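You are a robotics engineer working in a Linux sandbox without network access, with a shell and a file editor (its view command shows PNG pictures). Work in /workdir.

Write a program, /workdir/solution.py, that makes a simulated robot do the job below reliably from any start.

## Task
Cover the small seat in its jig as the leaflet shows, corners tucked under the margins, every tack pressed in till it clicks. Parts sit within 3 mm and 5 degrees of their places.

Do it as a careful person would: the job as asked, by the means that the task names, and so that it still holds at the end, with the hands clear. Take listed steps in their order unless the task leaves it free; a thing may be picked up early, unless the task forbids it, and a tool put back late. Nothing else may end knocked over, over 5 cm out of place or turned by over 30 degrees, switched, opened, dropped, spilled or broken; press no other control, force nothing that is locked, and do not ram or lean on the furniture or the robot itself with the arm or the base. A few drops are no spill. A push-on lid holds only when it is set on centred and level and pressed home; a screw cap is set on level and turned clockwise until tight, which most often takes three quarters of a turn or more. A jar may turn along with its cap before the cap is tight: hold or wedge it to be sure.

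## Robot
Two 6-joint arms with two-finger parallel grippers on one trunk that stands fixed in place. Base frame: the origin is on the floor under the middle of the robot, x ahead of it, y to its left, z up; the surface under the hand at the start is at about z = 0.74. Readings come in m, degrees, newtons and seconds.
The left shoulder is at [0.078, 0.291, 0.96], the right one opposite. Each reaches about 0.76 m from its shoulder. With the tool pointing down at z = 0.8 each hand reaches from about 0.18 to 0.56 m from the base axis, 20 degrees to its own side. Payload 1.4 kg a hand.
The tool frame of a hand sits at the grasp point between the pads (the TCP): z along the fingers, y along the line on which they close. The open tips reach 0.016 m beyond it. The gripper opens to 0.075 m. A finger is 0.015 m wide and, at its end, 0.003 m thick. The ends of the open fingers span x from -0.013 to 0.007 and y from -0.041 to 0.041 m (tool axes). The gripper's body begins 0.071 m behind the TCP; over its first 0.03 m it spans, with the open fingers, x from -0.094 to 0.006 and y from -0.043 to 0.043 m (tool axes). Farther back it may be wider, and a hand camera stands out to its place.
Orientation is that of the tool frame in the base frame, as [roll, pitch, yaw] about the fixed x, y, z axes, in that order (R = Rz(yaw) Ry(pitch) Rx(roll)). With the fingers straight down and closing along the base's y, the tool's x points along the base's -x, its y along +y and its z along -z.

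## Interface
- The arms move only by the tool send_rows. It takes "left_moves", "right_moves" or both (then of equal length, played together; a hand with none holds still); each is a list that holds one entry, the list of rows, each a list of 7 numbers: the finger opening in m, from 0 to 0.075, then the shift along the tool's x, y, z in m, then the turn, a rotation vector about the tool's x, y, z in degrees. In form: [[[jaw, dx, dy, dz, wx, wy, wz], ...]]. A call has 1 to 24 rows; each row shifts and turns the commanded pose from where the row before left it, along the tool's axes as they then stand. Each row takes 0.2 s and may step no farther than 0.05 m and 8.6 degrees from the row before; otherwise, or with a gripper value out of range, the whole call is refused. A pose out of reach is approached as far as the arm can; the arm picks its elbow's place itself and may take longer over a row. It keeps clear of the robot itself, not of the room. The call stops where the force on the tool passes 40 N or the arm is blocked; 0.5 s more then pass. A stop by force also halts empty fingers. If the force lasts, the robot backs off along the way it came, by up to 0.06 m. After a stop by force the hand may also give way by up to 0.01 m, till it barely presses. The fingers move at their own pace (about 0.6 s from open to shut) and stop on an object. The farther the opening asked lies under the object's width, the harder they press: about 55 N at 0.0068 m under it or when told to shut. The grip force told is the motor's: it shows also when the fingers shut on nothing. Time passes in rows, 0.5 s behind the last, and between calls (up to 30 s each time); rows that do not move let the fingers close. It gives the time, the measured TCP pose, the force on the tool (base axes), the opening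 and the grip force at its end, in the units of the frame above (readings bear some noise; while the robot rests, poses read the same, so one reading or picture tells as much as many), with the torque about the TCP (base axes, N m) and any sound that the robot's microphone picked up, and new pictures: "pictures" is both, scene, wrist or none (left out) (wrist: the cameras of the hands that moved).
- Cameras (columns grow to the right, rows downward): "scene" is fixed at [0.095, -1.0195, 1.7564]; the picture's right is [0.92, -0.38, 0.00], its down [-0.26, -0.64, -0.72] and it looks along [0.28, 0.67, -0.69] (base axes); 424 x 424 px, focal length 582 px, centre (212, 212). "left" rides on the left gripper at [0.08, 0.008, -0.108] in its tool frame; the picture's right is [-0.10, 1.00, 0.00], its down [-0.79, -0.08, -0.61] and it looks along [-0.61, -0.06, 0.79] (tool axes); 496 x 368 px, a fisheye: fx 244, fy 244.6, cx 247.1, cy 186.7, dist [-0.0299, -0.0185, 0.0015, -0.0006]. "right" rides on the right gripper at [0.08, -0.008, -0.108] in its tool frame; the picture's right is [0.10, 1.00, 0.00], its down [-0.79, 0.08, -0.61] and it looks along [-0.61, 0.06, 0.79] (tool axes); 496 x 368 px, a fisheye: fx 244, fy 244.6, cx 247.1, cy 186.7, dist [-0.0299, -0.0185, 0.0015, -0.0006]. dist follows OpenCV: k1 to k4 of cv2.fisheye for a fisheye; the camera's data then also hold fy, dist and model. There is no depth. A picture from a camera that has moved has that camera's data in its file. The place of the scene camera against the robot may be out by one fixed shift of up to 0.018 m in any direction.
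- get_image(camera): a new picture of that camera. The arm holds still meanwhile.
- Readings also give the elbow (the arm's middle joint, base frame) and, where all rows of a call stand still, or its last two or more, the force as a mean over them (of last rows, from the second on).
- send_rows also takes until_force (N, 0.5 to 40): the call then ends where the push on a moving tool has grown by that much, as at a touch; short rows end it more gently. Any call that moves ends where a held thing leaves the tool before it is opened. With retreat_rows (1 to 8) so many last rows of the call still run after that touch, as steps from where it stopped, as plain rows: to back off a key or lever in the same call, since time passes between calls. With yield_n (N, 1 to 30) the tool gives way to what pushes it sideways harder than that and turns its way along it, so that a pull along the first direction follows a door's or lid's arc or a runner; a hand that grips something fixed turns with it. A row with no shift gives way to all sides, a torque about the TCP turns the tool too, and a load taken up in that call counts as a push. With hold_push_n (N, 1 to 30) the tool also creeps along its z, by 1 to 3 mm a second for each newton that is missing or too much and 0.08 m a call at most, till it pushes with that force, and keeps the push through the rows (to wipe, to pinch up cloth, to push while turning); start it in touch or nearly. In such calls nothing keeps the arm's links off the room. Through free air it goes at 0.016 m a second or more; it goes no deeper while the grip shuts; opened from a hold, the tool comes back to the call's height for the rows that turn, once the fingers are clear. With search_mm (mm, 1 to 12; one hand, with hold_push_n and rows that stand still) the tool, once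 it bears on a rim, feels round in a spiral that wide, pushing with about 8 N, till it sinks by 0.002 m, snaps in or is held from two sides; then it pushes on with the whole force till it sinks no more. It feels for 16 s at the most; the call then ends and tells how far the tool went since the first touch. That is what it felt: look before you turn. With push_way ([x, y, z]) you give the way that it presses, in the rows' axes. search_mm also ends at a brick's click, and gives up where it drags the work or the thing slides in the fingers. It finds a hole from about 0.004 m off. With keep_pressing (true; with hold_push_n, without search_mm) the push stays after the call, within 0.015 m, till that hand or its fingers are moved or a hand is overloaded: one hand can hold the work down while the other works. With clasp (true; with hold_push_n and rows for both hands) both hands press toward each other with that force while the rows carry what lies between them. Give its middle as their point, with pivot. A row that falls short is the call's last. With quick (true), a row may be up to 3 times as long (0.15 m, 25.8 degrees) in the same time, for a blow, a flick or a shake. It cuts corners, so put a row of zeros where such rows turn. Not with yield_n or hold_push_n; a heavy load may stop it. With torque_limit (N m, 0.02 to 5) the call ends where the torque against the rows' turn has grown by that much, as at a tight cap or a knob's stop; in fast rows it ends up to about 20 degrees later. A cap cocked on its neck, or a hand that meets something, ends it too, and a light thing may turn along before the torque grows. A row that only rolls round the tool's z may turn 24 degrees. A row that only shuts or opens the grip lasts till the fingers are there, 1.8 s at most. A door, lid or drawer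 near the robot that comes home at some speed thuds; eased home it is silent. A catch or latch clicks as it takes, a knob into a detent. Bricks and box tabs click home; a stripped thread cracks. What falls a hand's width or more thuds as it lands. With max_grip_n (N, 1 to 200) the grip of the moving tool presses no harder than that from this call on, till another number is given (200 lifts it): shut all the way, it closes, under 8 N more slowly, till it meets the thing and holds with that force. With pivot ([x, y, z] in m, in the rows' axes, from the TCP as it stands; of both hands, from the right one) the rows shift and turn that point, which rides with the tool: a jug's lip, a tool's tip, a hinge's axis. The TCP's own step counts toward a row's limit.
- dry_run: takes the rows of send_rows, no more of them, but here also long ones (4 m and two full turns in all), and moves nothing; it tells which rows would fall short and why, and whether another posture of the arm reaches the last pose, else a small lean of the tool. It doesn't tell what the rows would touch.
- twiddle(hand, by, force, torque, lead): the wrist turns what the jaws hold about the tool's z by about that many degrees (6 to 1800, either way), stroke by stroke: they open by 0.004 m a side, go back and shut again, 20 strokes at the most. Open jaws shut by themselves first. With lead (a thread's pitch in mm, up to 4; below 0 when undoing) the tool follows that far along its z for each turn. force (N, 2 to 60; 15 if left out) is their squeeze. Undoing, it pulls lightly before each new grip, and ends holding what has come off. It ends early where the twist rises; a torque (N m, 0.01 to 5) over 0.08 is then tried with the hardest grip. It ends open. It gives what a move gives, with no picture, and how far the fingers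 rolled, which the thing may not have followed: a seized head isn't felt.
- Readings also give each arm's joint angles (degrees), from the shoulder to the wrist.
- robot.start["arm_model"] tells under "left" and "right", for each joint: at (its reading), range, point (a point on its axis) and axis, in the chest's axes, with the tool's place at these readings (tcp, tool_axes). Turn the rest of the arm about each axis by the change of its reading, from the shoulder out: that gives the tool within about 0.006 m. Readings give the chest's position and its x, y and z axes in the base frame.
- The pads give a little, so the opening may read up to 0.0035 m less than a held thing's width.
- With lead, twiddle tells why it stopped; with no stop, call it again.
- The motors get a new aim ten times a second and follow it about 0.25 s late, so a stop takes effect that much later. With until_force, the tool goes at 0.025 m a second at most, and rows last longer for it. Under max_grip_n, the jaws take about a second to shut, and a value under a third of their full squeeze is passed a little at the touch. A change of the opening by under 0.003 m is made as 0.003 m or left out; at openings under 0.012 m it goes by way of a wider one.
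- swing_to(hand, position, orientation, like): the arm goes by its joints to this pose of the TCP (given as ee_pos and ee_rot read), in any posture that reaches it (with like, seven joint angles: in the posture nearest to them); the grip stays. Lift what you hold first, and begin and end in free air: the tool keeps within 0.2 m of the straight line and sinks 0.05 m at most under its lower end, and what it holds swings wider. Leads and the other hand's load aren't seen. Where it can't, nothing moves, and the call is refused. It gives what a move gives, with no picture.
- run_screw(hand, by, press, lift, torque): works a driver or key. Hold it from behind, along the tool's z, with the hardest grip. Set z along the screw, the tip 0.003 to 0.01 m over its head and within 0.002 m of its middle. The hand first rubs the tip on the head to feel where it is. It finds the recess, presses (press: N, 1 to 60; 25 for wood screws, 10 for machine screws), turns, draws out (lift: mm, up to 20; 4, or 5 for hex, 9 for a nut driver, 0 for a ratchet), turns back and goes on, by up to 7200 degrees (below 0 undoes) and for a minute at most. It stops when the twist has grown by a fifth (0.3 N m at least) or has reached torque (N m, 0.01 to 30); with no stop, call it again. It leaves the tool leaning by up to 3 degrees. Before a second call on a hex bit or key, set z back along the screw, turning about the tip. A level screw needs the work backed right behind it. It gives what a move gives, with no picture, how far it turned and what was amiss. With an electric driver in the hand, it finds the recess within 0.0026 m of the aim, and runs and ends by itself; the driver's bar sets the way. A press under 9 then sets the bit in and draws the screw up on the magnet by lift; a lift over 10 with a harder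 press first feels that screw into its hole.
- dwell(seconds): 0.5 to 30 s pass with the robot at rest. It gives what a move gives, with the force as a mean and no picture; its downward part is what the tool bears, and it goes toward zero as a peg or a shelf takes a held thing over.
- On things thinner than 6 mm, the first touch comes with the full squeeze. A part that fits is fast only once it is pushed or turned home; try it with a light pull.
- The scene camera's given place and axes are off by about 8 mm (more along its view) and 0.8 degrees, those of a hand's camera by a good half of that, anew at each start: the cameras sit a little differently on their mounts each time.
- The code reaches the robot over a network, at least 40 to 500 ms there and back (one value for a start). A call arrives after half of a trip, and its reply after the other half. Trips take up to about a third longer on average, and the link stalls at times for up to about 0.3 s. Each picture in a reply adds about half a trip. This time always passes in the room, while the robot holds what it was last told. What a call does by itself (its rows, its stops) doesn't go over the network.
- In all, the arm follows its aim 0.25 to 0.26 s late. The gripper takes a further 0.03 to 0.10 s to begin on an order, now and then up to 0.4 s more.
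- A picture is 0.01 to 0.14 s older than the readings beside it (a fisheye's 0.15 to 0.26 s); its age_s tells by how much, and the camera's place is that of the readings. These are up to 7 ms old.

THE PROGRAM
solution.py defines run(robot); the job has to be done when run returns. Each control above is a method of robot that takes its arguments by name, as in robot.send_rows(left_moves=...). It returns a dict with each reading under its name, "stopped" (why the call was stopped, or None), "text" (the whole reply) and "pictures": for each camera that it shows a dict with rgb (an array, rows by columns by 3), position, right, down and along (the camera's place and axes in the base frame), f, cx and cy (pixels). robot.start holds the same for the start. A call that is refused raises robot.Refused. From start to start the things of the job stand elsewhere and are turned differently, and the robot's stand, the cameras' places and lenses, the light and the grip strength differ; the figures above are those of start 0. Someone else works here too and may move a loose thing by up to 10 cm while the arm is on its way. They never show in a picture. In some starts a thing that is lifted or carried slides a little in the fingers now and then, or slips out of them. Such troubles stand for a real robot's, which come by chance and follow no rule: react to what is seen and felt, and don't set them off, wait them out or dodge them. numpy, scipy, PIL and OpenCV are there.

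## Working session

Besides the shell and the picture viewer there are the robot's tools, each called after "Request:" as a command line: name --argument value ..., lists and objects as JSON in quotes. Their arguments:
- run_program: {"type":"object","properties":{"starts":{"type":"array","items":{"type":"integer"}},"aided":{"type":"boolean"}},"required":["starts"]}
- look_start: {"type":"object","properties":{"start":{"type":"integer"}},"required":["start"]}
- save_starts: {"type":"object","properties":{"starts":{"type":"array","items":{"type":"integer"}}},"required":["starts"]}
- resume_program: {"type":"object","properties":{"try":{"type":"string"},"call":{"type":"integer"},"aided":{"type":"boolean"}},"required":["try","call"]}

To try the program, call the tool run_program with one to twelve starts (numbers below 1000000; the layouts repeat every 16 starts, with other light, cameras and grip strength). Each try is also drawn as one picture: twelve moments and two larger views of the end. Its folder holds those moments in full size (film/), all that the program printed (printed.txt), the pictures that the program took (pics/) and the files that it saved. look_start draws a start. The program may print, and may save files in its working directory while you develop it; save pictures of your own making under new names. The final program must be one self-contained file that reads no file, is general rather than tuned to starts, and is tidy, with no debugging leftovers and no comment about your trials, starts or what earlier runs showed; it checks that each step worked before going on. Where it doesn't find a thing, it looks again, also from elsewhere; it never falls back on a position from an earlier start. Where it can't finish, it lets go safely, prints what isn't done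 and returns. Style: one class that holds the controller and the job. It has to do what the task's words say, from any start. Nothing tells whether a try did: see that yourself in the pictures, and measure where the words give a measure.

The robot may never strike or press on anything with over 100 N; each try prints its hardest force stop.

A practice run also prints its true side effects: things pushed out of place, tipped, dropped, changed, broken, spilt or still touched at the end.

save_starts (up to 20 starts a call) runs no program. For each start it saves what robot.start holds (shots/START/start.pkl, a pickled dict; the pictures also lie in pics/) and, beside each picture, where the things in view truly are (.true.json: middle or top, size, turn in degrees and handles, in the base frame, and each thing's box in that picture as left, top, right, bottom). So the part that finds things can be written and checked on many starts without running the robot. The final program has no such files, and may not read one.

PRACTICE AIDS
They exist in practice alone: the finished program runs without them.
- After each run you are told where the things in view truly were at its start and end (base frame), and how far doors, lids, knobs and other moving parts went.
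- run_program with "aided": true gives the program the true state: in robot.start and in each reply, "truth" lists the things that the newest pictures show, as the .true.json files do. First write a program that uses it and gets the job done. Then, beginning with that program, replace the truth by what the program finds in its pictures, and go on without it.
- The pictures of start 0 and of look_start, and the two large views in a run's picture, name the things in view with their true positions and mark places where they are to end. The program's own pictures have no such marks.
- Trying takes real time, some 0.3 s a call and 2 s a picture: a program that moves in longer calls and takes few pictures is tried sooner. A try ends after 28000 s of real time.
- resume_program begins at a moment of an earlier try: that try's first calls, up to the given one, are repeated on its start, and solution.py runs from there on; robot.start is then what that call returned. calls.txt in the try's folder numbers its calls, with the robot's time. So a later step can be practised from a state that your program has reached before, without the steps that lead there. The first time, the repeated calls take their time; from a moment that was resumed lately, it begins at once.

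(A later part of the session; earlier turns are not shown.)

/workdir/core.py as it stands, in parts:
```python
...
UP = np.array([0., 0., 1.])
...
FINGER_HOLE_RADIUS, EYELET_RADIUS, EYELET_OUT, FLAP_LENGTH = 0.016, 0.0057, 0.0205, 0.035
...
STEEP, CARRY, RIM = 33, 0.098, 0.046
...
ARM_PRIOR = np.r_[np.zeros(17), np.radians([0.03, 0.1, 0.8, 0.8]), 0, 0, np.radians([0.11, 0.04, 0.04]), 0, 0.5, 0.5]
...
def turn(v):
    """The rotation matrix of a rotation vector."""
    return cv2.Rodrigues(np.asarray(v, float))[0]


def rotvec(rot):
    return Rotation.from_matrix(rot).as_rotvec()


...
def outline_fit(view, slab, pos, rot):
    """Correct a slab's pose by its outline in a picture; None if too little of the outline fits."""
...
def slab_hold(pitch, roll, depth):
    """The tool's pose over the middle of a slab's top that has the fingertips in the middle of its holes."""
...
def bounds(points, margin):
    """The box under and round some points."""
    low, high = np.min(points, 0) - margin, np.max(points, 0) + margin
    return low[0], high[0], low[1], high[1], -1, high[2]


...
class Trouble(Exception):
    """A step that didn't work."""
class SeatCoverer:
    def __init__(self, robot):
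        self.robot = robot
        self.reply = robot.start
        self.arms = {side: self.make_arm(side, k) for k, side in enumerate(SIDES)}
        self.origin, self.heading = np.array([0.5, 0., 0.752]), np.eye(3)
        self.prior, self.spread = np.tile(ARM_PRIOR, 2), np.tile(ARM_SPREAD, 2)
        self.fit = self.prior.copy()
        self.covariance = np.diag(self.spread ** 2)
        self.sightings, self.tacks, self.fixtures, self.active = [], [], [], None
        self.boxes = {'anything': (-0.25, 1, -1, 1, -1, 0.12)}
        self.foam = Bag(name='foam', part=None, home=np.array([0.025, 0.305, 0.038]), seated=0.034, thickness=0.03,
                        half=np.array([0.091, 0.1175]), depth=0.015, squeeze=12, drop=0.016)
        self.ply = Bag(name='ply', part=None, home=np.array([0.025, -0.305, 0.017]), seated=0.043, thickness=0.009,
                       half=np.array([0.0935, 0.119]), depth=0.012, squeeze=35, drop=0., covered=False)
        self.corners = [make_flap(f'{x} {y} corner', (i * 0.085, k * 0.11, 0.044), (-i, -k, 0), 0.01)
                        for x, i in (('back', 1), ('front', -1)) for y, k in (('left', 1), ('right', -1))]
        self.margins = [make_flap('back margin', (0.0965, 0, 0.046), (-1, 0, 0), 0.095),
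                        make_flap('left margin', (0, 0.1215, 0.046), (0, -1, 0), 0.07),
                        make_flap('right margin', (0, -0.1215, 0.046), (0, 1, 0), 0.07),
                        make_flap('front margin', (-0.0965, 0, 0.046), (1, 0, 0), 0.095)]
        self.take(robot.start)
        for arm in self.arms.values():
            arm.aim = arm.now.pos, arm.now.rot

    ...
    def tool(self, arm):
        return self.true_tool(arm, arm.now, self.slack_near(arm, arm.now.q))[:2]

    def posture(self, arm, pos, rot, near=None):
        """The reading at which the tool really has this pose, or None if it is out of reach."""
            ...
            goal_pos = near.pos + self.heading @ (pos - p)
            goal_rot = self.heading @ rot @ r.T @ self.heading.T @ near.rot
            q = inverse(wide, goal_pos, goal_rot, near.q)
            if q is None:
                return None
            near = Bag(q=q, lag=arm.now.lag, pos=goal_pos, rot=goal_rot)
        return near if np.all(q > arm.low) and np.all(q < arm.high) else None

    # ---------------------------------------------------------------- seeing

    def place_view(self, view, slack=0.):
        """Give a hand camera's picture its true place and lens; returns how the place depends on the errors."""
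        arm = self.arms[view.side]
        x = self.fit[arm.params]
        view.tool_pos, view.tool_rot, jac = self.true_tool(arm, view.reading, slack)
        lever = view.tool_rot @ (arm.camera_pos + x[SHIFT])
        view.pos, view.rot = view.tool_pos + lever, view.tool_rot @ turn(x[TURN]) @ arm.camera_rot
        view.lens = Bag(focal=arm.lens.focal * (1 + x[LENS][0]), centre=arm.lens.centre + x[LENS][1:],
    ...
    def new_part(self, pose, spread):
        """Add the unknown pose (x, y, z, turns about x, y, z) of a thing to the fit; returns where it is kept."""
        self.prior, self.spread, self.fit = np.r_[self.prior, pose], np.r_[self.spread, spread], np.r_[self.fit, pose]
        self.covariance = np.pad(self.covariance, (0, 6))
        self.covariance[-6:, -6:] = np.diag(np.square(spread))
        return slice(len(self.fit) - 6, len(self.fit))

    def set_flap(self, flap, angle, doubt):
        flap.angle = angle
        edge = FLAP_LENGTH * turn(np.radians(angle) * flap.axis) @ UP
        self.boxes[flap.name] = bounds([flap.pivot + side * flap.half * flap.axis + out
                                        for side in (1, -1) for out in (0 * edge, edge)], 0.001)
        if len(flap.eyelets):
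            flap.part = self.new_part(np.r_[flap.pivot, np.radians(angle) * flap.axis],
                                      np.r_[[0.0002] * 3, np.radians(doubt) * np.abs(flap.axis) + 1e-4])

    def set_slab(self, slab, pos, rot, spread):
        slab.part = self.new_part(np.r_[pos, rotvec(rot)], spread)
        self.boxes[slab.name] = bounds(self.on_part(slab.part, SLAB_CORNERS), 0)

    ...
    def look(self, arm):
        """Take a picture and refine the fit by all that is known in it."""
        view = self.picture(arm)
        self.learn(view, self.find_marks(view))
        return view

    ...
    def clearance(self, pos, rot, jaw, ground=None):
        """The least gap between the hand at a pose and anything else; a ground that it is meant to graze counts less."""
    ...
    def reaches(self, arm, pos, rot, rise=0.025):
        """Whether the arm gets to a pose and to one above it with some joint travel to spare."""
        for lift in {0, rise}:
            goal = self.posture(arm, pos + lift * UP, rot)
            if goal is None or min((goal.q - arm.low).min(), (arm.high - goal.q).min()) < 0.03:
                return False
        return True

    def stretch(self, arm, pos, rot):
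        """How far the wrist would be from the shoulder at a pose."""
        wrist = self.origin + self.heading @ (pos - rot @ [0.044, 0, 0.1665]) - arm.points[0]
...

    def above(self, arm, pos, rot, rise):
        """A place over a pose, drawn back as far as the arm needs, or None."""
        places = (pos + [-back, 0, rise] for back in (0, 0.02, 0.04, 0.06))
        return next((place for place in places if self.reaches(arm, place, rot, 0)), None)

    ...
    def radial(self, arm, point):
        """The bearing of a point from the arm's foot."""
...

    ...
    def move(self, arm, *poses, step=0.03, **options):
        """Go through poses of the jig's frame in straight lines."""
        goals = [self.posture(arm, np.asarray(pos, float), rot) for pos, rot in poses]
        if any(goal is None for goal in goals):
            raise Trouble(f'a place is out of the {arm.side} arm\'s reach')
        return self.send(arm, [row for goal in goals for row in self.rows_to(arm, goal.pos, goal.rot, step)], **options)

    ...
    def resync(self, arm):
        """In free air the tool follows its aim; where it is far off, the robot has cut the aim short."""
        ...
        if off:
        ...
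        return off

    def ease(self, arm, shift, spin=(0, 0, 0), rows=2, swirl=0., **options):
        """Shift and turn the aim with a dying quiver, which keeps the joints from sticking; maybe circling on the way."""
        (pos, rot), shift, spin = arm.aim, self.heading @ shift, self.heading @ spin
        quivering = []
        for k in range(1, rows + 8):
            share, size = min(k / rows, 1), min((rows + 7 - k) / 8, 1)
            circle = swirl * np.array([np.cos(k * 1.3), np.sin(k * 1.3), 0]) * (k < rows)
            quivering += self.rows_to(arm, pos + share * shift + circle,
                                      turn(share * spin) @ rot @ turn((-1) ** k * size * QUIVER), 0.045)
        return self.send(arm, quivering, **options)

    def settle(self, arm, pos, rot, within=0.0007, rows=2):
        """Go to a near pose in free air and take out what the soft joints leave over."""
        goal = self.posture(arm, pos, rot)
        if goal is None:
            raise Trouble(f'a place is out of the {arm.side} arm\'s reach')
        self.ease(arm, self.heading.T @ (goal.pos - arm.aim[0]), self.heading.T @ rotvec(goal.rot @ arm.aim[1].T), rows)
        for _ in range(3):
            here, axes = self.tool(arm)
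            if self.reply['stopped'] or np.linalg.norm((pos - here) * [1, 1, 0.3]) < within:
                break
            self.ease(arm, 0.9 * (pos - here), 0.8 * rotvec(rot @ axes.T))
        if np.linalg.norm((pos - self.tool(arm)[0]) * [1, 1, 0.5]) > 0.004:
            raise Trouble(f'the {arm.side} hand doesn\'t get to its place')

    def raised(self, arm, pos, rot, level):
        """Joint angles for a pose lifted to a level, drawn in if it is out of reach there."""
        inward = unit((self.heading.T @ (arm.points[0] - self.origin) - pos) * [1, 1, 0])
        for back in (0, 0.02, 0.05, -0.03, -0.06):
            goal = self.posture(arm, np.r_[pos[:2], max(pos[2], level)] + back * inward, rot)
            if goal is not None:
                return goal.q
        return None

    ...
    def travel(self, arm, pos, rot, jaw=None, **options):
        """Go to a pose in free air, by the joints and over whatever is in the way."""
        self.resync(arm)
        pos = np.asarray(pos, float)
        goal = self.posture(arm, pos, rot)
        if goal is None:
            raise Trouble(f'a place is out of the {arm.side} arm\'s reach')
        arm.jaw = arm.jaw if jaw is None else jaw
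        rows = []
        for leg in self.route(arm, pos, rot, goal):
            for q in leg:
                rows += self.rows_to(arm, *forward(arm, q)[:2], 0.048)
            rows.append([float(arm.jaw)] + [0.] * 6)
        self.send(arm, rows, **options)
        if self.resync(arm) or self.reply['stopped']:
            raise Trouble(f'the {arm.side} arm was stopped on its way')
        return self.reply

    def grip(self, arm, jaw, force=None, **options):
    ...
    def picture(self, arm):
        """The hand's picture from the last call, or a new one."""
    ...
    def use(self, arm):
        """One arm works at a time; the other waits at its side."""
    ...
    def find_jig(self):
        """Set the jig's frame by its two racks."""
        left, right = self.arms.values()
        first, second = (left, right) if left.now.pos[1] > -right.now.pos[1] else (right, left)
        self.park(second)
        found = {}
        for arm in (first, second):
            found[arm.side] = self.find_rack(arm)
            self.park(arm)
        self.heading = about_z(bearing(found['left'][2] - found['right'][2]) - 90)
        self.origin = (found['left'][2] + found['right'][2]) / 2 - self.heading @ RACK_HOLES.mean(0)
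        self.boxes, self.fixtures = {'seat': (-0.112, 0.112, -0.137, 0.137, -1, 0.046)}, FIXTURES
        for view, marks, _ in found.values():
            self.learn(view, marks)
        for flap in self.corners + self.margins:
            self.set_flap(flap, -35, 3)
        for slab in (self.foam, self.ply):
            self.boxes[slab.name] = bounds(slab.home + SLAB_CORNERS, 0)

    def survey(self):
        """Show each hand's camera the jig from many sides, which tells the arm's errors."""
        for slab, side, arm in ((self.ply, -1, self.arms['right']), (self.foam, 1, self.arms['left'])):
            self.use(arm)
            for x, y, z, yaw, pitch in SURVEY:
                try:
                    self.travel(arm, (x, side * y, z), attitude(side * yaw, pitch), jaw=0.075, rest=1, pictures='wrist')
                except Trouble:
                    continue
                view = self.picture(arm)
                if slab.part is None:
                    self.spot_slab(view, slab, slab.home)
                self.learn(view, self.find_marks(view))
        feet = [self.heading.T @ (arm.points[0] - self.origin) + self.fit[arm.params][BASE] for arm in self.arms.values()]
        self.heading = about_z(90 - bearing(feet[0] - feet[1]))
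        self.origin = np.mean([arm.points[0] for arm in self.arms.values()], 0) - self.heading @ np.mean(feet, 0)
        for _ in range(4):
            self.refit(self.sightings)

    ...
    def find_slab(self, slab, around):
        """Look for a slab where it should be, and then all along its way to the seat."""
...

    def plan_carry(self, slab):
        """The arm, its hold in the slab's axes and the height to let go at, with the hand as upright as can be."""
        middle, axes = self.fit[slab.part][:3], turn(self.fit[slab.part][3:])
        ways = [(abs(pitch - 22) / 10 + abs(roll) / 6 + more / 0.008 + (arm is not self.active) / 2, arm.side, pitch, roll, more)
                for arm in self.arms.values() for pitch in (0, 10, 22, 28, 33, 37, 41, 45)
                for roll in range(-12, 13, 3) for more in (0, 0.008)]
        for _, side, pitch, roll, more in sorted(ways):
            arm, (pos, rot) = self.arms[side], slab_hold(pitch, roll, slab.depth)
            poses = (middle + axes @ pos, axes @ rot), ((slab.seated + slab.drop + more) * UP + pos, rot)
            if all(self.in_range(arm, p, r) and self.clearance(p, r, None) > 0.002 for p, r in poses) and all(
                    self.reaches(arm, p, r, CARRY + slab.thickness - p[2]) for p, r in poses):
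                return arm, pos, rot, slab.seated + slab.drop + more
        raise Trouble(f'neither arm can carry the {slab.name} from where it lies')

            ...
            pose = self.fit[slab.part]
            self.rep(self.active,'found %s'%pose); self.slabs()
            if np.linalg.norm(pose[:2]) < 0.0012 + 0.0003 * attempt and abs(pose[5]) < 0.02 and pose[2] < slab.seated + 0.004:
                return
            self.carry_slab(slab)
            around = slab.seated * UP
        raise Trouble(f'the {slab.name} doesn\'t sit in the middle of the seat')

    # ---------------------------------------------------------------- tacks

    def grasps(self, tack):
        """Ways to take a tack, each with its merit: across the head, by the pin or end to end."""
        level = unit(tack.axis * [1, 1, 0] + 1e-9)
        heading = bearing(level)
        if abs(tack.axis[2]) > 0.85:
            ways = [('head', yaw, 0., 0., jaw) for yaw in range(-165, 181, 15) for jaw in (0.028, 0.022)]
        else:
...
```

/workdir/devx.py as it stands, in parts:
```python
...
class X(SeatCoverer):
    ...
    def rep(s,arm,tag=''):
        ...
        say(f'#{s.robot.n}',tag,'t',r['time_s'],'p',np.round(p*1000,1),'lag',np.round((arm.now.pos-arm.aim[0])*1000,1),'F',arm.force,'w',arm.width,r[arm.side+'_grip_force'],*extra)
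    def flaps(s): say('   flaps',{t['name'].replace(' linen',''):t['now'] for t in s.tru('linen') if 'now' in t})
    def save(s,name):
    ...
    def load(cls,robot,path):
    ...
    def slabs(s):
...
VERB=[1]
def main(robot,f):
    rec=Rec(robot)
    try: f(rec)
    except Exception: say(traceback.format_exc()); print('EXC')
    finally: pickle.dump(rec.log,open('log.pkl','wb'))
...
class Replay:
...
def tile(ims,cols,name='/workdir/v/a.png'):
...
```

```bash
cd /workdir; cat > t18.py <<'E'
from devx import *
import devx,core
devx.OUT=open('/dev/null','w')
rp=Replay('018_start0'); s=X.load(rp,'runs/018_start0/surveyed.pkl')
s.fit[:58]=np.tile(ARM_PRIOR,2); s.heading=np.eye(3)
for J in ((0.51,-0.08),(0.56,-0.03),(0.51,-0.03),(0.51,-0.13),(0.51,-0.18),(0.46,-0.03),(0.46,-0.08),(0.46,0.02)):
    s.origin=np.r_[J,0.752]; print(J)
    for slab in (s.foam,s.ply):
      for arm in s.arms.values():
        o=[]
        for name,P in (('home',slab.home),('relay',slab.home+[-0.05,-0.03*np.sign(slab.home[1]),0]),('seat',np.r_[0,0,slab.seated+slab.drop]),('over',np.r_[0,0,CARRY+slab.thickness])):
            for roll in (0,10):
                roll*=np.sign(-s.radial(arm,P))
                m=None
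                for pitch in range(10,56):
                    pos,rot=slab_hold(pitch,roll,slab.depth)
                    if s.stretch(arm,P+pos,rot)<0.512: m=pitch;break
                o.append(f'{name if roll==0 else "/"} {m}')
        print('   ',slab.name,arm.side,*o)
E
python3 t18.py
```

```text
(0.51, -0.08)
    foam left home 10 / 10 relay 10 / 10 seat 29 / 20 over 35 / 26
    foam right home None / None relay None / 46 seat 10 / 10 over 10 / 10
    ply left home None / None relay None / None seat 29 / 20 over 33 / 24
    ply right home 10 / 10 relay 10 / 10 seat 10 / 10 over 10 / 10
(0.56, -0.03)
    foam left home 10 / 10 relay 10 / 10 seat 30 / 24 over 35 / 29
    foam right home None / None relay None / None seat 21 / 16 over 26 / 21
    ply left home None / None relay None / None seat 30 / 23 over 34 / 27
    ply right home 10 / 10 relay 10 / 10 seat 21 / 15 over 25 / 19
(0.51, -0.03)
    foam left home 10 / 10 relay 10 / 10 seat 19 / 12 over 25 / 17
    foam right home None / None relay None / None seat 10 / 10 over 15 / 10
    ply left home None / None relay None / None seat 19 / 12 over 23 / 16
    ply right home 10 / 10 relay 10 / 10 seat 10 / 10 over 13 / 10
(0.51, -0.13)
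    foam left home 10 / 10 relay 10 / 10 seat 42 / 32 over 47 / 38
    foam right home None / 52 relay 41 / 29 seat 10 / 10 over 10 / 10
    ply left home None / None relay None / None seat 42 / 31 over 46 / 36
    ply right home 10 / 10 relay 10 / 10 seat 10 / 10 over 10 / 10
(0.51, -0.18)
    foam left home 10 / 10 relay 10 / 10 seat None / 48 over None / 53
    foam right home 46 / 36 relay 27 / 17 seat 10 / 10 over 10 / 10
    ply left home None / None relay None / None seat None / 47 over None / 51
    ply right home 10 / 10 relay 10 / 10 seat 10 / 10 over 10 / 10
(0.46, -0.03)
    foam left home 10 / 10 relay 10 / 10 seat 10 / 10 over 14 / 10
    foam right home None / None relay None / None seat 10 / 10 over 10 / 10
    ply left home None / None relay None / None seat 10 / 10 over 12 / 10
    ply right home 10 / 10 relay 10 / 10 seat 10 / 10 over 10 / 10
(0.46, -0.08)
    foam left home 10 / 10 relay 10 / 10 seat 18 / 10 over 25 / 15
    foam right home None / None relay 49 / 34 seat 10 / 10 over 10 / 10
    ply left home None / None relay None / None seat 18 / 10 over 23 / 13
    ply right home 10 / 10 relay 10 / 10 seat 10 / 10 over 10 / 10
(0.46, 0.02)
    foam left home 10 / 10 relay 10 / 10 seat 10 / 10 over 10 / 10
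    foam right home None / None relay None / None seat 10 / 10 over 12 / 10
    ply left home None / None relay None / None seat 10 / 10 over 10 / 10
    ply right home 10 / 10 relay 10 / 10 seat 10 / 10 over 10 / 10
```

```bash
cd /workdir; python3 -c "
from PIL import Image
im=Image.open('runs/018_start0/film.png'); print(im.size); w,h=im.size; im.crop((0,h-w//2,w,h)).save('v/a.png')"
```

```text
(1280, 1000)
```

View /workdir/v/a.png

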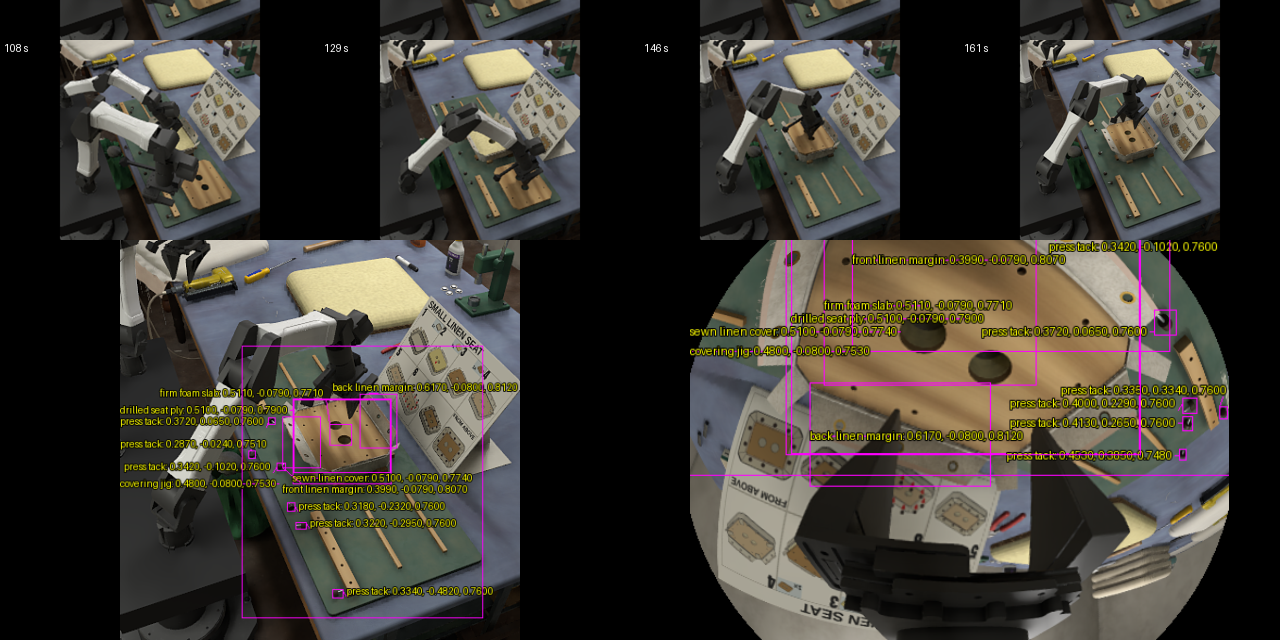

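```bash
cd /workdir; cp core.py old_core3.py; python3 - <<'E'
s=open('core.py').read()
a=s.index("    def plan_carry(self, slab):"); b=s.index("    # ---------------------------------------------------------------- tacks")
s=s[:a]+'''    def over_seat(self, arm, slab, held, low, steepest=14):
        """The tool's pose that has a held slab's lowest edge at a height over the seat, as level as the reach allows."""
        for tilt in np.radians(np.arange(0, steepest + 1, 2)):
            axes = turn([0, -tilt, 0])
            rot = axes @ held.rot.T
            pos = low(slab.half[0] * np.sin(tilt)) * UP + slab.thickness * axes[:, 2] - rot @ held.pos
            if self.stretch(arm, pos, rot) < 0.508:
                return pos, rot
        return None

    def plan_carry(self, slab):
        """The arm, the slab's pose in its tool's axes, and how far the slab is to drop into the seat."""
        middle, axes = self.fit[slab.part][:3], turn(self.fit[slab.part][3:])
        ways = [(abs(pitch - 25) / 10 + max(pitch - 31, 0) / 3 + abs(roll) / 6 + tilt / 5 + more / 0.008
                 + (arm is not self.active) / 2, arm.side, pitch, roll, tilt, slab.drop + more)
                for arm in self.arms.values() for pitch in (0, 10, 18, 25, 28, 31, 34, 37)
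                for roll in range(-12, 13, 4) for tilt in (0, 4, 8) for more in (0, 0.008)]
        for _, side, pitch, roll, tilt, drop in sorted(ways):
            arm, (offset, rot) = self.arms[side], slab_hold(pitch, roll, slab.depth)
            held = Bag(pos=-rot.T @ offset, rot=rot.T)
            poses = [(middle + axes @ offset, axes @ rot),
                     self.over_seat(arm, slab, held, lambda dip: slab.floor + max(drop, dip + 0.002), tilt),
                     self.over_seat(arm, slab, held, lambda dip: CARRY + dip / 2, tilt + 6)]
            if all(pose is not None and self.stretch(arm, *pose) < 0.513 and self.clearance(*pose, None) > 0.002
                   for pose in poses) and all(self.reaches(arm, *pose, 0) for pose in poses):
                return arm, held, drop
        raise Trouble(f'neither arm can carry the {slab.name} from where it lies')

    def take_slab(self, arm, slab, held):
        """Put the fingertips into a slab's two holes and pinch the web between them."""
        def grasp(rise):
            rot = turn(self.fit[slab.part][3:]) @ held.rot.T
            return self.above(arm, self.fit[slab.part][:3] - rot @ held.pos, rot, rise), rot

        self.travel(arm, *grasp(0.055), jaw=0.075, rest=1, pictures='wrist')
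        if sum(mark[0] == slab.part for mark in self.look(arm).marks) < 2:
            raise Trouble(f'the {slab.name} isn\\'t where it was')
        arm.jaw = 0.054
        self.settle(arm, *grasp(slab.depth + 0.007), within=0.001, rows=4)
        self.steer(arm, *grasp(0), rows=4)
        if self.tool(arm)[0][2] > grasp(0)[0][2] + 0.005:
            raise Trouble(f'the fingers don\\'t go into the {slab.name}\\'s holes')
        if not 0.024 < self.grip(arm, 0, slab.squeeze) < 0.05:
            raise Trouble(f'the fingers don\\'t get hold of the {slab.name}')

    def check_hold(self, arm, name, least):
        if arm.width < least or self.reply['stopped']:
            raise Trouble(f'the {name} has left the fingers')

    def see_held_slab(self, arm, slab, held):
        """Measure how a slab hangs in the fingers."""
        self.check_hold(arm, slab.name, 0.018)
        view = self.picture(arm)
        pos, rot = view.tool_pos, view.tool_rot
        fit = outline_fit(view, slab, pos + rot @ held.pos, rot @ held.rot)
        self.note(arm, 'held', fit)
        if fit is not None:
            held.pos, held.rot = rot.T @ (fit[0] - pos), rot.T @ fit[1]

    def carry_slab(self, slab):
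        """Take a slab by its finger holes and let it down in the middle of the seat."""
        arm, held, drop = self.plan_carry(slab)
        self.use(arm)
        self.note(arm, 'plan', arm.side, np.degrees(np.arcsin(held.rot[2, :2])), drop)
        self.take_slab(arm, slab, held)
        middle = self.fit[slab.part][:3].copy()
        slab.part = None
        self.boxes.pop(slab.name)
        pos, rot = self.tool(arm)
        self.move(arm, (self.above(arm, pos, rot, max(CARRY + slab.thickness - middle[2], 0.02)), rot), step=0.015,
                  rest=1, pictures='wrist')
        self.see_held_slab(arm, slab, held)

        def goal(low):
            pose = self.over_seat(arm, slab, held, low)
            if pose is None:
                raise Trouble(f'the {slab.name} hangs askew')
            return pose

        self.move(arm, goal(lambda dip: CARRY + dip / 2), step=0.025, rest=1, pictures='wrist')
        self.see_held_slab(arm, slab, held)
        self.steer(arm, *goal(lambda dip: CARRY - 0.008 + dip / 2), pictures='wrist')
        for attempt in range(4):
            self.see_held_slab(arm, slab, held)
            pos, rot = goal(lambda dip: RIM + 0.007 + dip)
            here, axes = self.tool(arm)
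            if np.linalg.norm((pos - here) * [1, 1, 0.2]) < 0.0009 and abs(rotvec(rot @ axes.T)[2]) < 0.006:
                break
            self.steer(arm, pos, rot, rows=2 if attempt else 6, pictures='wrist')
        self.check_hold(arm, slab.name, 0.018)
        self.steer(arm, *goal(lambda dip: slab.floor + max(drop, dip + 0.002) - 0.002), rows=12, swirl=0.0012,
                   pictures='wrist')
        self.note(arm, 'down')

    def let_go(self, arm, jaw, rise=0.04):
        """Open the fingers and draw the hand up."""
        self.grip(arm, jaw)
        self.resync(arm)
        pos, rot = self.tool(arm)
        if pos[2] < 0.12:
            self.move(arm, (self.above(arm, pos, rot, rise), rot), step=0.012)

    def seat_slab(self, slab):
        around = slab.home
        for _ in range(8):
            if slab.part is None:
                self.find_slab(slab, around)
            pose = self.fit[slab.part]
            self.note(self.active, 'found', pose)
            if np.abs(pose[:2]).max() < 0.0028 and np.abs(pose[3:]).max() < 0.04 and pose[2] < slab.seated + 0.004:
                return
            around = pose[:3].copy()
            try:
                self.carry_slab(slab)
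            except Trouble as trouble:
                print(f'{trouble}; looking again')
            if slab.part is None:
                around = np.r_[self.tool(self.active)[0][:2], slab.seated]
                for flap in self.corners + self.margins:
                    self.set_flap(flap, -47, 9)
            slab.part = None
            self.let_go(self.active, 0.053)
        raise Trouble(f'the {slab.name} doesn\\'t sit in the middle of the seat')

'''+s[b:]
a=s.index("    def settle(self, arm"); b=s.index("    def raised(self")
s=s[:a]+'''    def steer(self, arm, pos, rot, **options):
        """Ease the aim on by as much as the tool is off a pose, which makes up for a load's sag."""
        goal = self.goal(arm, pos, rot)
        return self.ease(arm, goal.pos - arm.now.pos, rotvec(goal.rot @ arm.now.rot.T), **options)

    def settle(self, arm, pos, rot, within=0.0007, rows=2):
        """Go to a near pose in free air and take out what the soft joints leave over."""
        goal = self.goal(arm, pos, rot)
        self.ease(arm, goal.pos - arm.aim[0], rotvec(goal.rot @ arm.aim[1].T), rows)
        for _ in range(3):
            if self.reply['stopped'] or np.linalg.norm((pos - self.tool(arm)[0]) * [1, 1, 0.3]) < within:
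                break
            self.steer(arm, pos, rot)
        if np.linalg.norm((pos - self.tool(arm)[0]) * [1, 1, 0.5]) > 0.004:
            raise Trouble(f'the {arm.side} hand doesn\\'t get to its place')

'''+s[b:]
s=s.replace('''        """Shift and turn the aim with a dying quiver, which keeps the joints from sticking; maybe circling on the way."""
        (pos, rot), shift, spin = arm.aim, self.heading @ shift, self.heading @ spin
''','''        """Shift and turn the aim with a dying quiver, which keeps the joints from sticking; maybe circling on the way."""
        pos, rot = arm.aim
''').replace("def ease(self, arm, shift, spin=(0, 0, 0), rows=2","def ease(self, arm, shift, spin, rows=2")
s=s.replace('''        goals = [self.posture(arm, np.asarray(pos, float), rot) for pos, rot in poses]
        if any(goal is None for goal in goals):
            raise Trouble(f'a place is out of the {arm.side} arm\\'s reach')
''','''        goals = [self.goal(arm, pos, rot) for pos, rot in poses]
''').replace('''        pos = np.asarray(pos, float)
        goal = self.posture(arm, pos, rot)
        if goal is None:
            raise Trouble(f'a place is out of the {arm.side} arm\\'s reach')
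        arm.jaw =''','''        goal = self.goal(arm, pos, rot)
        arm.jaw =''')
s=s.replace('''    # ---------------------------------------------------------------- seeing
''','''    def goal(self, arm, pos, rot):
        goal = None if pos is None else self.posture(arm, pos, rot)
        if goal is None:
            raise Trouble(f'a place is out of the {arm.side} arm\\'s reach')
        return goal

    def note(self, *what):
        pass

    # ---------------------------------------------------------------- seeing
''')
s=s.replace("self.travel(arm, (x, side * y, z), attitude","self.travel(arm, np.array([x, side * y, z]), attitude")
s=s.replace("seated=0.034, thickness=0.03,","floor=0.004, seated=0.034, thickness=0.03,").replace("seated=0.043, thickness=0.009,","floor=0.034, seated=0.043, thickness=0.009,")
a=s.index("    def set_flap("); b=s.index("    def set_slab(")
s=s[:a]+'''    def set_flap(self, flap, angle, doubt):
        edges = [FLAP_LENGTH * turn(np.radians(angle + k * doubt) * flap.axis) @ UP for k in (-1.4, 1.4)]
        self.boxes[flap.name] = bounds([flap.pivot + side * flap.half * flap.axis + edge
                                        for side in (1, -1) for edge in edges + [0]], 0.001)
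        if len(flap.eyelets):
            flap.part = self.new_part(np.r_[flap.pivot, np.radians(angle) * flap.axis],
                                      np.r_[[0.0002 + 0.00006 * doubt] * 2, 0.0002,
                                            np.radians(doubt) * np.abs(flap.axis) + 1e-4])

'''+s[b:]
s=s.replace("self.set_flap(flap, -35, 3)","self.set_flap(flap, -35, 2)")
s=s.replace('''        for lift in {0, rise}:
            goal = self.posture(arm, pos + lift * UP, rot)
''','''        for lift in {0, rise}:
            goal = self.posture(arm, pos + lift * UP, rot) if self.stretch(arm, pos + lift * UP, rot) < 0.52 else None
''')
s=s.replace("for back in (0, 0.02, 0.04, 0.06))\n","for back in (0, 0.004, 0.01, 0.02, 0.04))\n")
open('core.py','w').write(s)
d=open('devx.py').read()
d=d.replace("    def flaps(s):","""    def note(s,arm,tag,*a):
        if tag=='held' and a[0] is not None: a=(np.round(a[0][0]*1000,1),np.degrees(rotvec(a[0][1])).round(1))
        s.rep(arm,tag+' '+' '.join(str(x) for x in a))
        if tag in ('held','down','found'): s.slabs()
    def flaps(s):""")
d=d.replace("def main(robot,f):\n","def main(robot,f):\n    import core; core.print=say\n")
open('devx.py','w').write(d)
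E
cat > solution.py <<'E'
import sys; sys.path.insert(0,'/workdir')
from devx import *
def job(r):
    s=X(r); s.find_jig(); VERB[0]=0
    s.survey()
    s.save('surveyed')
    s.seat_slab(s.foam); s.foam.part=None; s.save('foam')
    s.seat_slab(s.ply); s.save('ply')
def run(robot): main(robot,job)
E
cat >> t18.py <<'E'
import time
for J in ((0.51,-0.08),(0.56,-0.03),(0.51,-0.03),(0.51,-0.13),(0.51,-0.18),(0.46,-0.03),(0.46,-0.08),(0.46,0.02)):
    s.origin=np.r_[J,0.752]
    for slab in (s.foam,s.ply):
        t=time.time()
        try: a,h,d=s.plan_carry(slab); print(J,slab.name,a.side,np.degrees(np.arcsin(h.rot[2,:2])).round(),d,round(time.time()-t,2))
        except Trouble as e: print(J,e)
E
python3 t18.py | tail -16
```

```text
(0.51, -0.08) foam left [31.  0.] 0.016 0.01
(0.51, -0.08) ply right [25.  0.] 0.0 0.01
(0.56, -0.03) foam left [28.  0.] 0.016 0.01
(0.56, -0.03) ply right [25.  0.] 0.0 0.01
(0.51, -0.03) foam left [25.  0.] 0.016 0.01
(0.51, -0.03) ply right [25.  0.] 0.0 0.01
(0.51, -0.13) foam left [ 31. -10.] 0.016 0.04
(0.51, -0.13) ply right [25.  0.] 0.0 0.01
(0.51, -0.18) foam right [34. 10.] 0.016 0.13
(0.51, -0.18) ply right [25.  0.] 0.0 0.01
(0.46, -0.03) foam left [25.  0.] 0.016 0.01
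(0.46, -0.03) ply right [25.  0.] 0.0 0.01
(0.46, -0.08) foam left [25.  0.] 0.016 0.01
(0.46, -0.08) ply right [25.  0.] 0.0 0.01
(0.46, 0.02) foam left [25.  0.] 0.016 0.01
(0.46, 0.02) ply right [25.  0.] 0.0 0.01
```

Request:
run_program --starts '[1,3,4]' --aided true

```text
start 1: the program ran to its end; ended at 171 s after 56 calls; force stops 0; side effects: none; picture: runs/019_start1/film.png
truly, at the start (base frame, m): firm foam slab middle [0.585, 0.275, 0.775], turned -90.0 degrees; drilled seat ply middle [0.585, -0.335, 0.765], turned -90.0 degrees; press tack middle [0.398, 0.15, 0.76], turned 53.0 degrees; press tack middle [0.336, 0.083, 0.748], turned -107.0 degrees; press tack middle [0.372, 0.002, 0.76], turned 58.0 degrees; press tack middle [0.365, 0.331, 0.76], turned 5.0 degrees; press tack middle [0.419, 0.411, 0.76], turned -2.0 degrees; press tack middle [0.423, -0.077, 0.76], turned -34.0 degrees; press tack middle [0.341, -0.42, 0.748], turned 100.0 degrees; press tack middle [0.377, -0.367, 0.76], turned 12.0 degrees; press tack middle [0.428, -0.175, 0.76], turned -54.0 degrees; press tack middle [0.452, -0.334, 0.76], turned -99.0 degrees; front left linen corner middle [0.468, 0.087, 0.811], turned to -35.1 degrees (shut -60.0, open 93.0); front linen margin middle [0.454, -0.03, 0.812], turned to -35.1 degrees (shut -60.0, open 93.0); left linen margin middle [0.56, 0.101, 0.812], turned to -35.1 degrees (shut -60.0, open 93.0); front right linen corner middle [0.468, -0.147, 0.811], turned to -35.1 degrees (shut -60.0, open 93.0)
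truly, at the end (base frame, m): firm foam slab middle [0.559, -0.029, 0.771], turned -90.0 degrees; drilled seat ply middle [0.558, -0.03, 0.79], turned -90.0 degrees; press tack middle [0.398, 0.15, 0.76], turned 53.0 degrees; press tack middle [0.336, 0.083, 0.748], turned -107.0 degrees; press tack middle [0.372, 0.002, 0.76], turned 58.0 degrees; press tack middle [0.365, 0.331, 0.76], turned 5.0 degrees; press tack middle [0.419, 0.411, 0.76], turned -2.0 degrees; press tack middle [0.423, -0.077, 0.76], turned -34.0 degrees; press tack middle [0.428, -0.175, 0.76], turned -54.0 degrees; front linen margin middle [0.45, -0.029, 0.81], turned to -45.7 degrees (shut -60.0, open 93.0); sewn linen cover middle [0.559, -0.029, 0.774], turned -90.0 degrees; covering jig middle [0.53, -0.03, 0.753], turned -90.0 degrees; front right linen corner middle [0.466, -0.146, 0.811], turned to -35.3 degrees (shut -60.0, open 93.0); right linen margin middle [0.559, -0.162, 0.811], turned to -40.9 degrees (shut -60.0, open 93.0); front left linen corner middle [0.466, 0.088, 0.811], turned to -35.4 degrees (shut -60.0, open 93.0); back linen margin middle [0.666, -0.029, 0.812], turned to -36.6 degrees (shut -60.0, open 93.0)
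truly, parts that move: front left linen corner turns from -60 (shut) to 93 (open) degrees: -35.1 at the start, -35.4 to -35.1 on the way, -35.4 at the end; front linen margin turns from -60 (shut) to 93 (open) degrees: -35.1 at the start, -45.7 to -35.1 on the way, -45.7 at the end; left linen margin turns from -60 (shut) to 93 (open) degrees: -35.1 at the start, -35.7 to -35.1 on the way, -35.7 at the end; front right linen corner turns from -60 (shut) to 93 (open) degrees: -35.1 at the start, -35.3 to -35.1 on the way, -35.3 at the end; right linen margin turns from -60 (shut) to 93 (open) degrees: -35.1 at the start, -40.9 to -35.1 on the way, -40.9 at the end; back right linen corner turns from -60 (shut) to 93 (open) degrees: -35.1 at the start, -35.2 to -35.1 on the way, -35.2 at the end; back left linen corner turns from -60 (shut) to 93 (open) degrees: -35.1 at the start, -35.2 to -35.1 on the way, -35.2 at the end; back linen margin turns from -60 (shut) to 93 (open) degrees: -35.1 at the start, -36.6 to -35.1 on the way, -36.6 at the end

start 3: the program ran to its end; ended at 253 s after 90 calls; force stops 0; side effects: none; picture: runs/019_start3/film.png
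truly, at the start (base frame, m): firm foam slab middle [0.535, 0.175, 0.775], turned -90.0 degrees; drilled seat ply middle [0.535, -0.435, 0.765], turned -90.0 degrees; press tack middle [0.33, -0.166, 0.76], turned 52.0 degrees; press tack middle [0.374, -0.131, 0.76], turned -82.0 degrees; press tack middle [0.285, 0.162, 0.748], turned -13.0 degrees; press tack middle [0.285, 0.109, 0.748], turned -24.0 degrees; press tack middle [0.355, 0.33, 0.751], turned 99.0 degrees; press tack middle [0.367, -0.309, 0.76], turned -89.0 degrees; press tack middle [0.279, -0.404, 0.751], turned -179.0 degrees; press tack middle [0.366, -0.599, 0.748], turned -126.0 degrees; press tack middle [0.382, -0.561, 0.76], turned -53.0 degrees; press tack middle [0.324, -0.459, 0.76], turned -16.0 degrees; front right linen corner middle [0.418, -0.247, 0.811], turned to -35.1 degrees (shut -60.0, open 93.0); front linen margin middle [0.403, -0.13, 0.812], turned to -35.1 degrees (shut -60.0, open 93.0); front left linen corner middle [0.418, -0.013, 0.811], turned to -35.1 degrees (shut -60.0, open 93.0); right linen margin middle [0.51, -0.261, 0.812], turned to -35.1 degrees (shut -60.0, open 93.0)
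truly, at the end (base frame, m): firm foam slab middle [0.505, 0.181, 0.775], turned -89.0 degrees; drilled seat ply middle [0.535, -0.435, 0.765], turned -90.0 degrees; press tack middle [0.333, -0.168, 0.76], turned -34.0 degrees; press tack middle [0.378, -0.13, 0.76], turned 5.0 degrees; press tack middle [0.285, 0.162, 0.748], turned -13.0 degrees; press tack middle [0.285, 0.109, 0.748], turned -24.0 degrees; press tack middle [0.355, 0.33, 0.751], turned 99.0 degrees; press tack middle [0.37, -0.309, 0.76], turned -3.0 degrees; press tack middle [0.279, -0.404, 0.751], turned -179.0 degrees; press tack middle [0.366, -0.599, 0.748], turned -126.0 degrees; press tack middle [0.385, -0.559, 0.76], turned 34.0 degrees; press tack middle [0.325, -0.455, 0.76], turned 71.0 degrees; left linen margin middle [0.51, 0.001, 0.812], turned to -35.2 degrees (shut -60.0, open 93.0); front left linen corner middle [0.418, -0.013, 0.811], turned to -35.3 degrees (shut -60.0, open 93.0); back left linen corner middle [0.602, -0.013, 0.811], turned to -35.3 degrees (shut -60.0, open 93.0); sewn linen cover middle [0.51, -0.13, 0.774], turned -90.0 degrees
truly, parts that move: front right linen corner turns from -60 (shut) to 93 (open) degrees: -35.1 at the start, -35.1 to -35.1 on the way, -35.1 at the end; front linen margin turns from -60 (shut) to 93 (open) degrees: -35.1 at the start, -35.1 to -35.1 on the way, -35.1 at the end; front left linen corner turns from -60 (shut) to 93 (open) degrees: -35.1 at the start, -35.3 to -35.1 on the way, -35.3 at the end; right linen margin turns from -60 (shut) to 93 (open) degrees: -35.1 at the start, -35.1 to -35.1 on the way, -35.1 at the end; back right linen corner turns from -60 (shut) to 93 (open) degrees: -35.1 at the start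, -35.1 to -35.1 on the way, -35.1 at the end; yellow air stapler magazine slide slides from 0 (shut) to 110 (open) mm: 0 at the start, 0 to 0 on the way, 0 at the end; yellow air stapler trigger turns from 0 (shut) to 14 (open) degrees: -0 at the start, -0 to -0 on the way, -0 at the end; left linen margin turns from -60 (shut) to 93 (open) degrees: -35.1 at the start, -35.2 to -35.1 on the way, -35.2 at the end
EXC

start 4: the program ran to its end; ended at 301 s after 102 calls; force stops 0; side effects: none; picture: runs/019_start4/film.png
truly, at the start (base frame, m): firm foam slab middle [0.535, 0.125, 0.775], turned -90.0 degrees; drilled seat ply middle [0.535, -0.485, 0.765], turned -90.0 degrees; press tack middle [0.32, -0.176, 0.76], turned -106.0 degrees; press tack middle [0.399, 0.132, 0.76], turned -9.0 degrees; press tack middle [0.289, 0.084, 0.75], turned -172.0 degrees; press tack middle [0.408, 0.06, 0.76], turned 91.0 degrees; press tack middle [0.325, 0.142, 0.76], turned 0.0 degrees; press tack middle [0.306, -0.581, 0.76], turned -5.0 degrees; press tack middle [0.398, -0.58, 0.76], turned 86.0 degrees; press tack middle [0.288, -0.302, 0.748], turned -103.0 degrees; press tack middle [0.285, -0.495, 0.751], turned 137.0 degrees; press tack middle [0.369, -0.322, 0.76], turned -56.0 degrees; front left linen corner middle [0.418, -0.063, 0.811], turned to -35.1 degrees (shut -60.0, open 93.0); left linen margin middle [0.51, -0.049, 0.812], turned to -35.1 degrees (shut -60.0, open 93.0); front right linen corner middle [0.418, -0.297, 0.811], turned to -35.1 degrees (shut -60.0, open 93.0); front linen margin middle [0.403, -0.18, 0.812], turned to -35.1 degrees (shut -60.0, open 93.0)
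truly, at the end (base frame, m): firm foam slab middle [0.593, 0.116, 0.775], turned -85.0 degrees; drilled seat ply middle [0.535, -0.485, 0.765], turned -90.0 degrees; press tack middle [0.324, -0.177, 0.76], turned -19.0 degrees; press tack middle [0.398, 0.128, 0.76], turned -96.0 degrees; press tack middle [0.289, 0.086, 0.748], turned 133.0 degrees; press tack middle [0.412, 0.06, 0.76], turned 4.0 degrees; press tack middle [0.325, 0.138, 0.76], turned -86.0 degrees; press tack middle [0.306, -0.584, 0.76], turned -91.0 degrees; press tack middle [0.401, -0.58, 0.76], turned 0.0 degrees; press tack middle [0.288, -0.302, 0.748], turned -103.0 degrees; press tack middle [0.285, -0.495, 0.751], turned 137.0 degrees; press tack middle [0.372, -0.32, 0.76], turned 31.0 degrees; left linen margin middle [0.51, -0.049, 0.812], turned to -35.5 degrees (shut -60.0, open 93.0); back left linen corner middle [0.602, -0.063, 0.811], turned to -35.5 degrees (shut -60.0, open 93.0); front left linen corner middle [0.418, -0.063, 0.811], turned to -35.5 degrees (shut -60.0, open 93.0); back linen margin middle [0.617, -0.18, 0.812], turned to -35.5 degrees (shut -60.0, open 93.0)
truly, parts that move: front left linen corner turns from -60 (shut) to 93 (open) degrees: -35.1 at the start, -35.5 to -35.1 on the way, -35.5 at the end; left linen margin turns from -60 (shut) to 93 (open) degrees: -35.1 at the start, -35.5 to -35.1 on the way, -35.5 at the end; front right linen corner turns from -60 (shut) to 93 (open) degrees: -35.1 at the start, -35.3 to -35.1 on the way, -35.3 at the end; front linen margin turns from -60 (shut) to 93 (open) degrees: -35.1 at the start, -35.2 to -35.1 on the way, -35.2 at the end; yellow air stapler magazine slide slides from 0 (shut) to 110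 (open) mm: 0 at the start, 0 to 0 on the way, 0 at the end; right linen margin turns from -60 (shut) to 93 (open) degrees: -35.1 at the start, -35.2 to -35.1 on the way, -35.2 at the end; yellow air stapler trigger turns from 0 (shut) to 14 (open) degrees: -0 at the start, -0 to -0 on the way, -0 at the end; back right linen corner turns from -60 (shut) to 93 (open) degrees: -35.1 at the start, -35.1 to -35.1 on the way, -35.1 at the end
EXC
```

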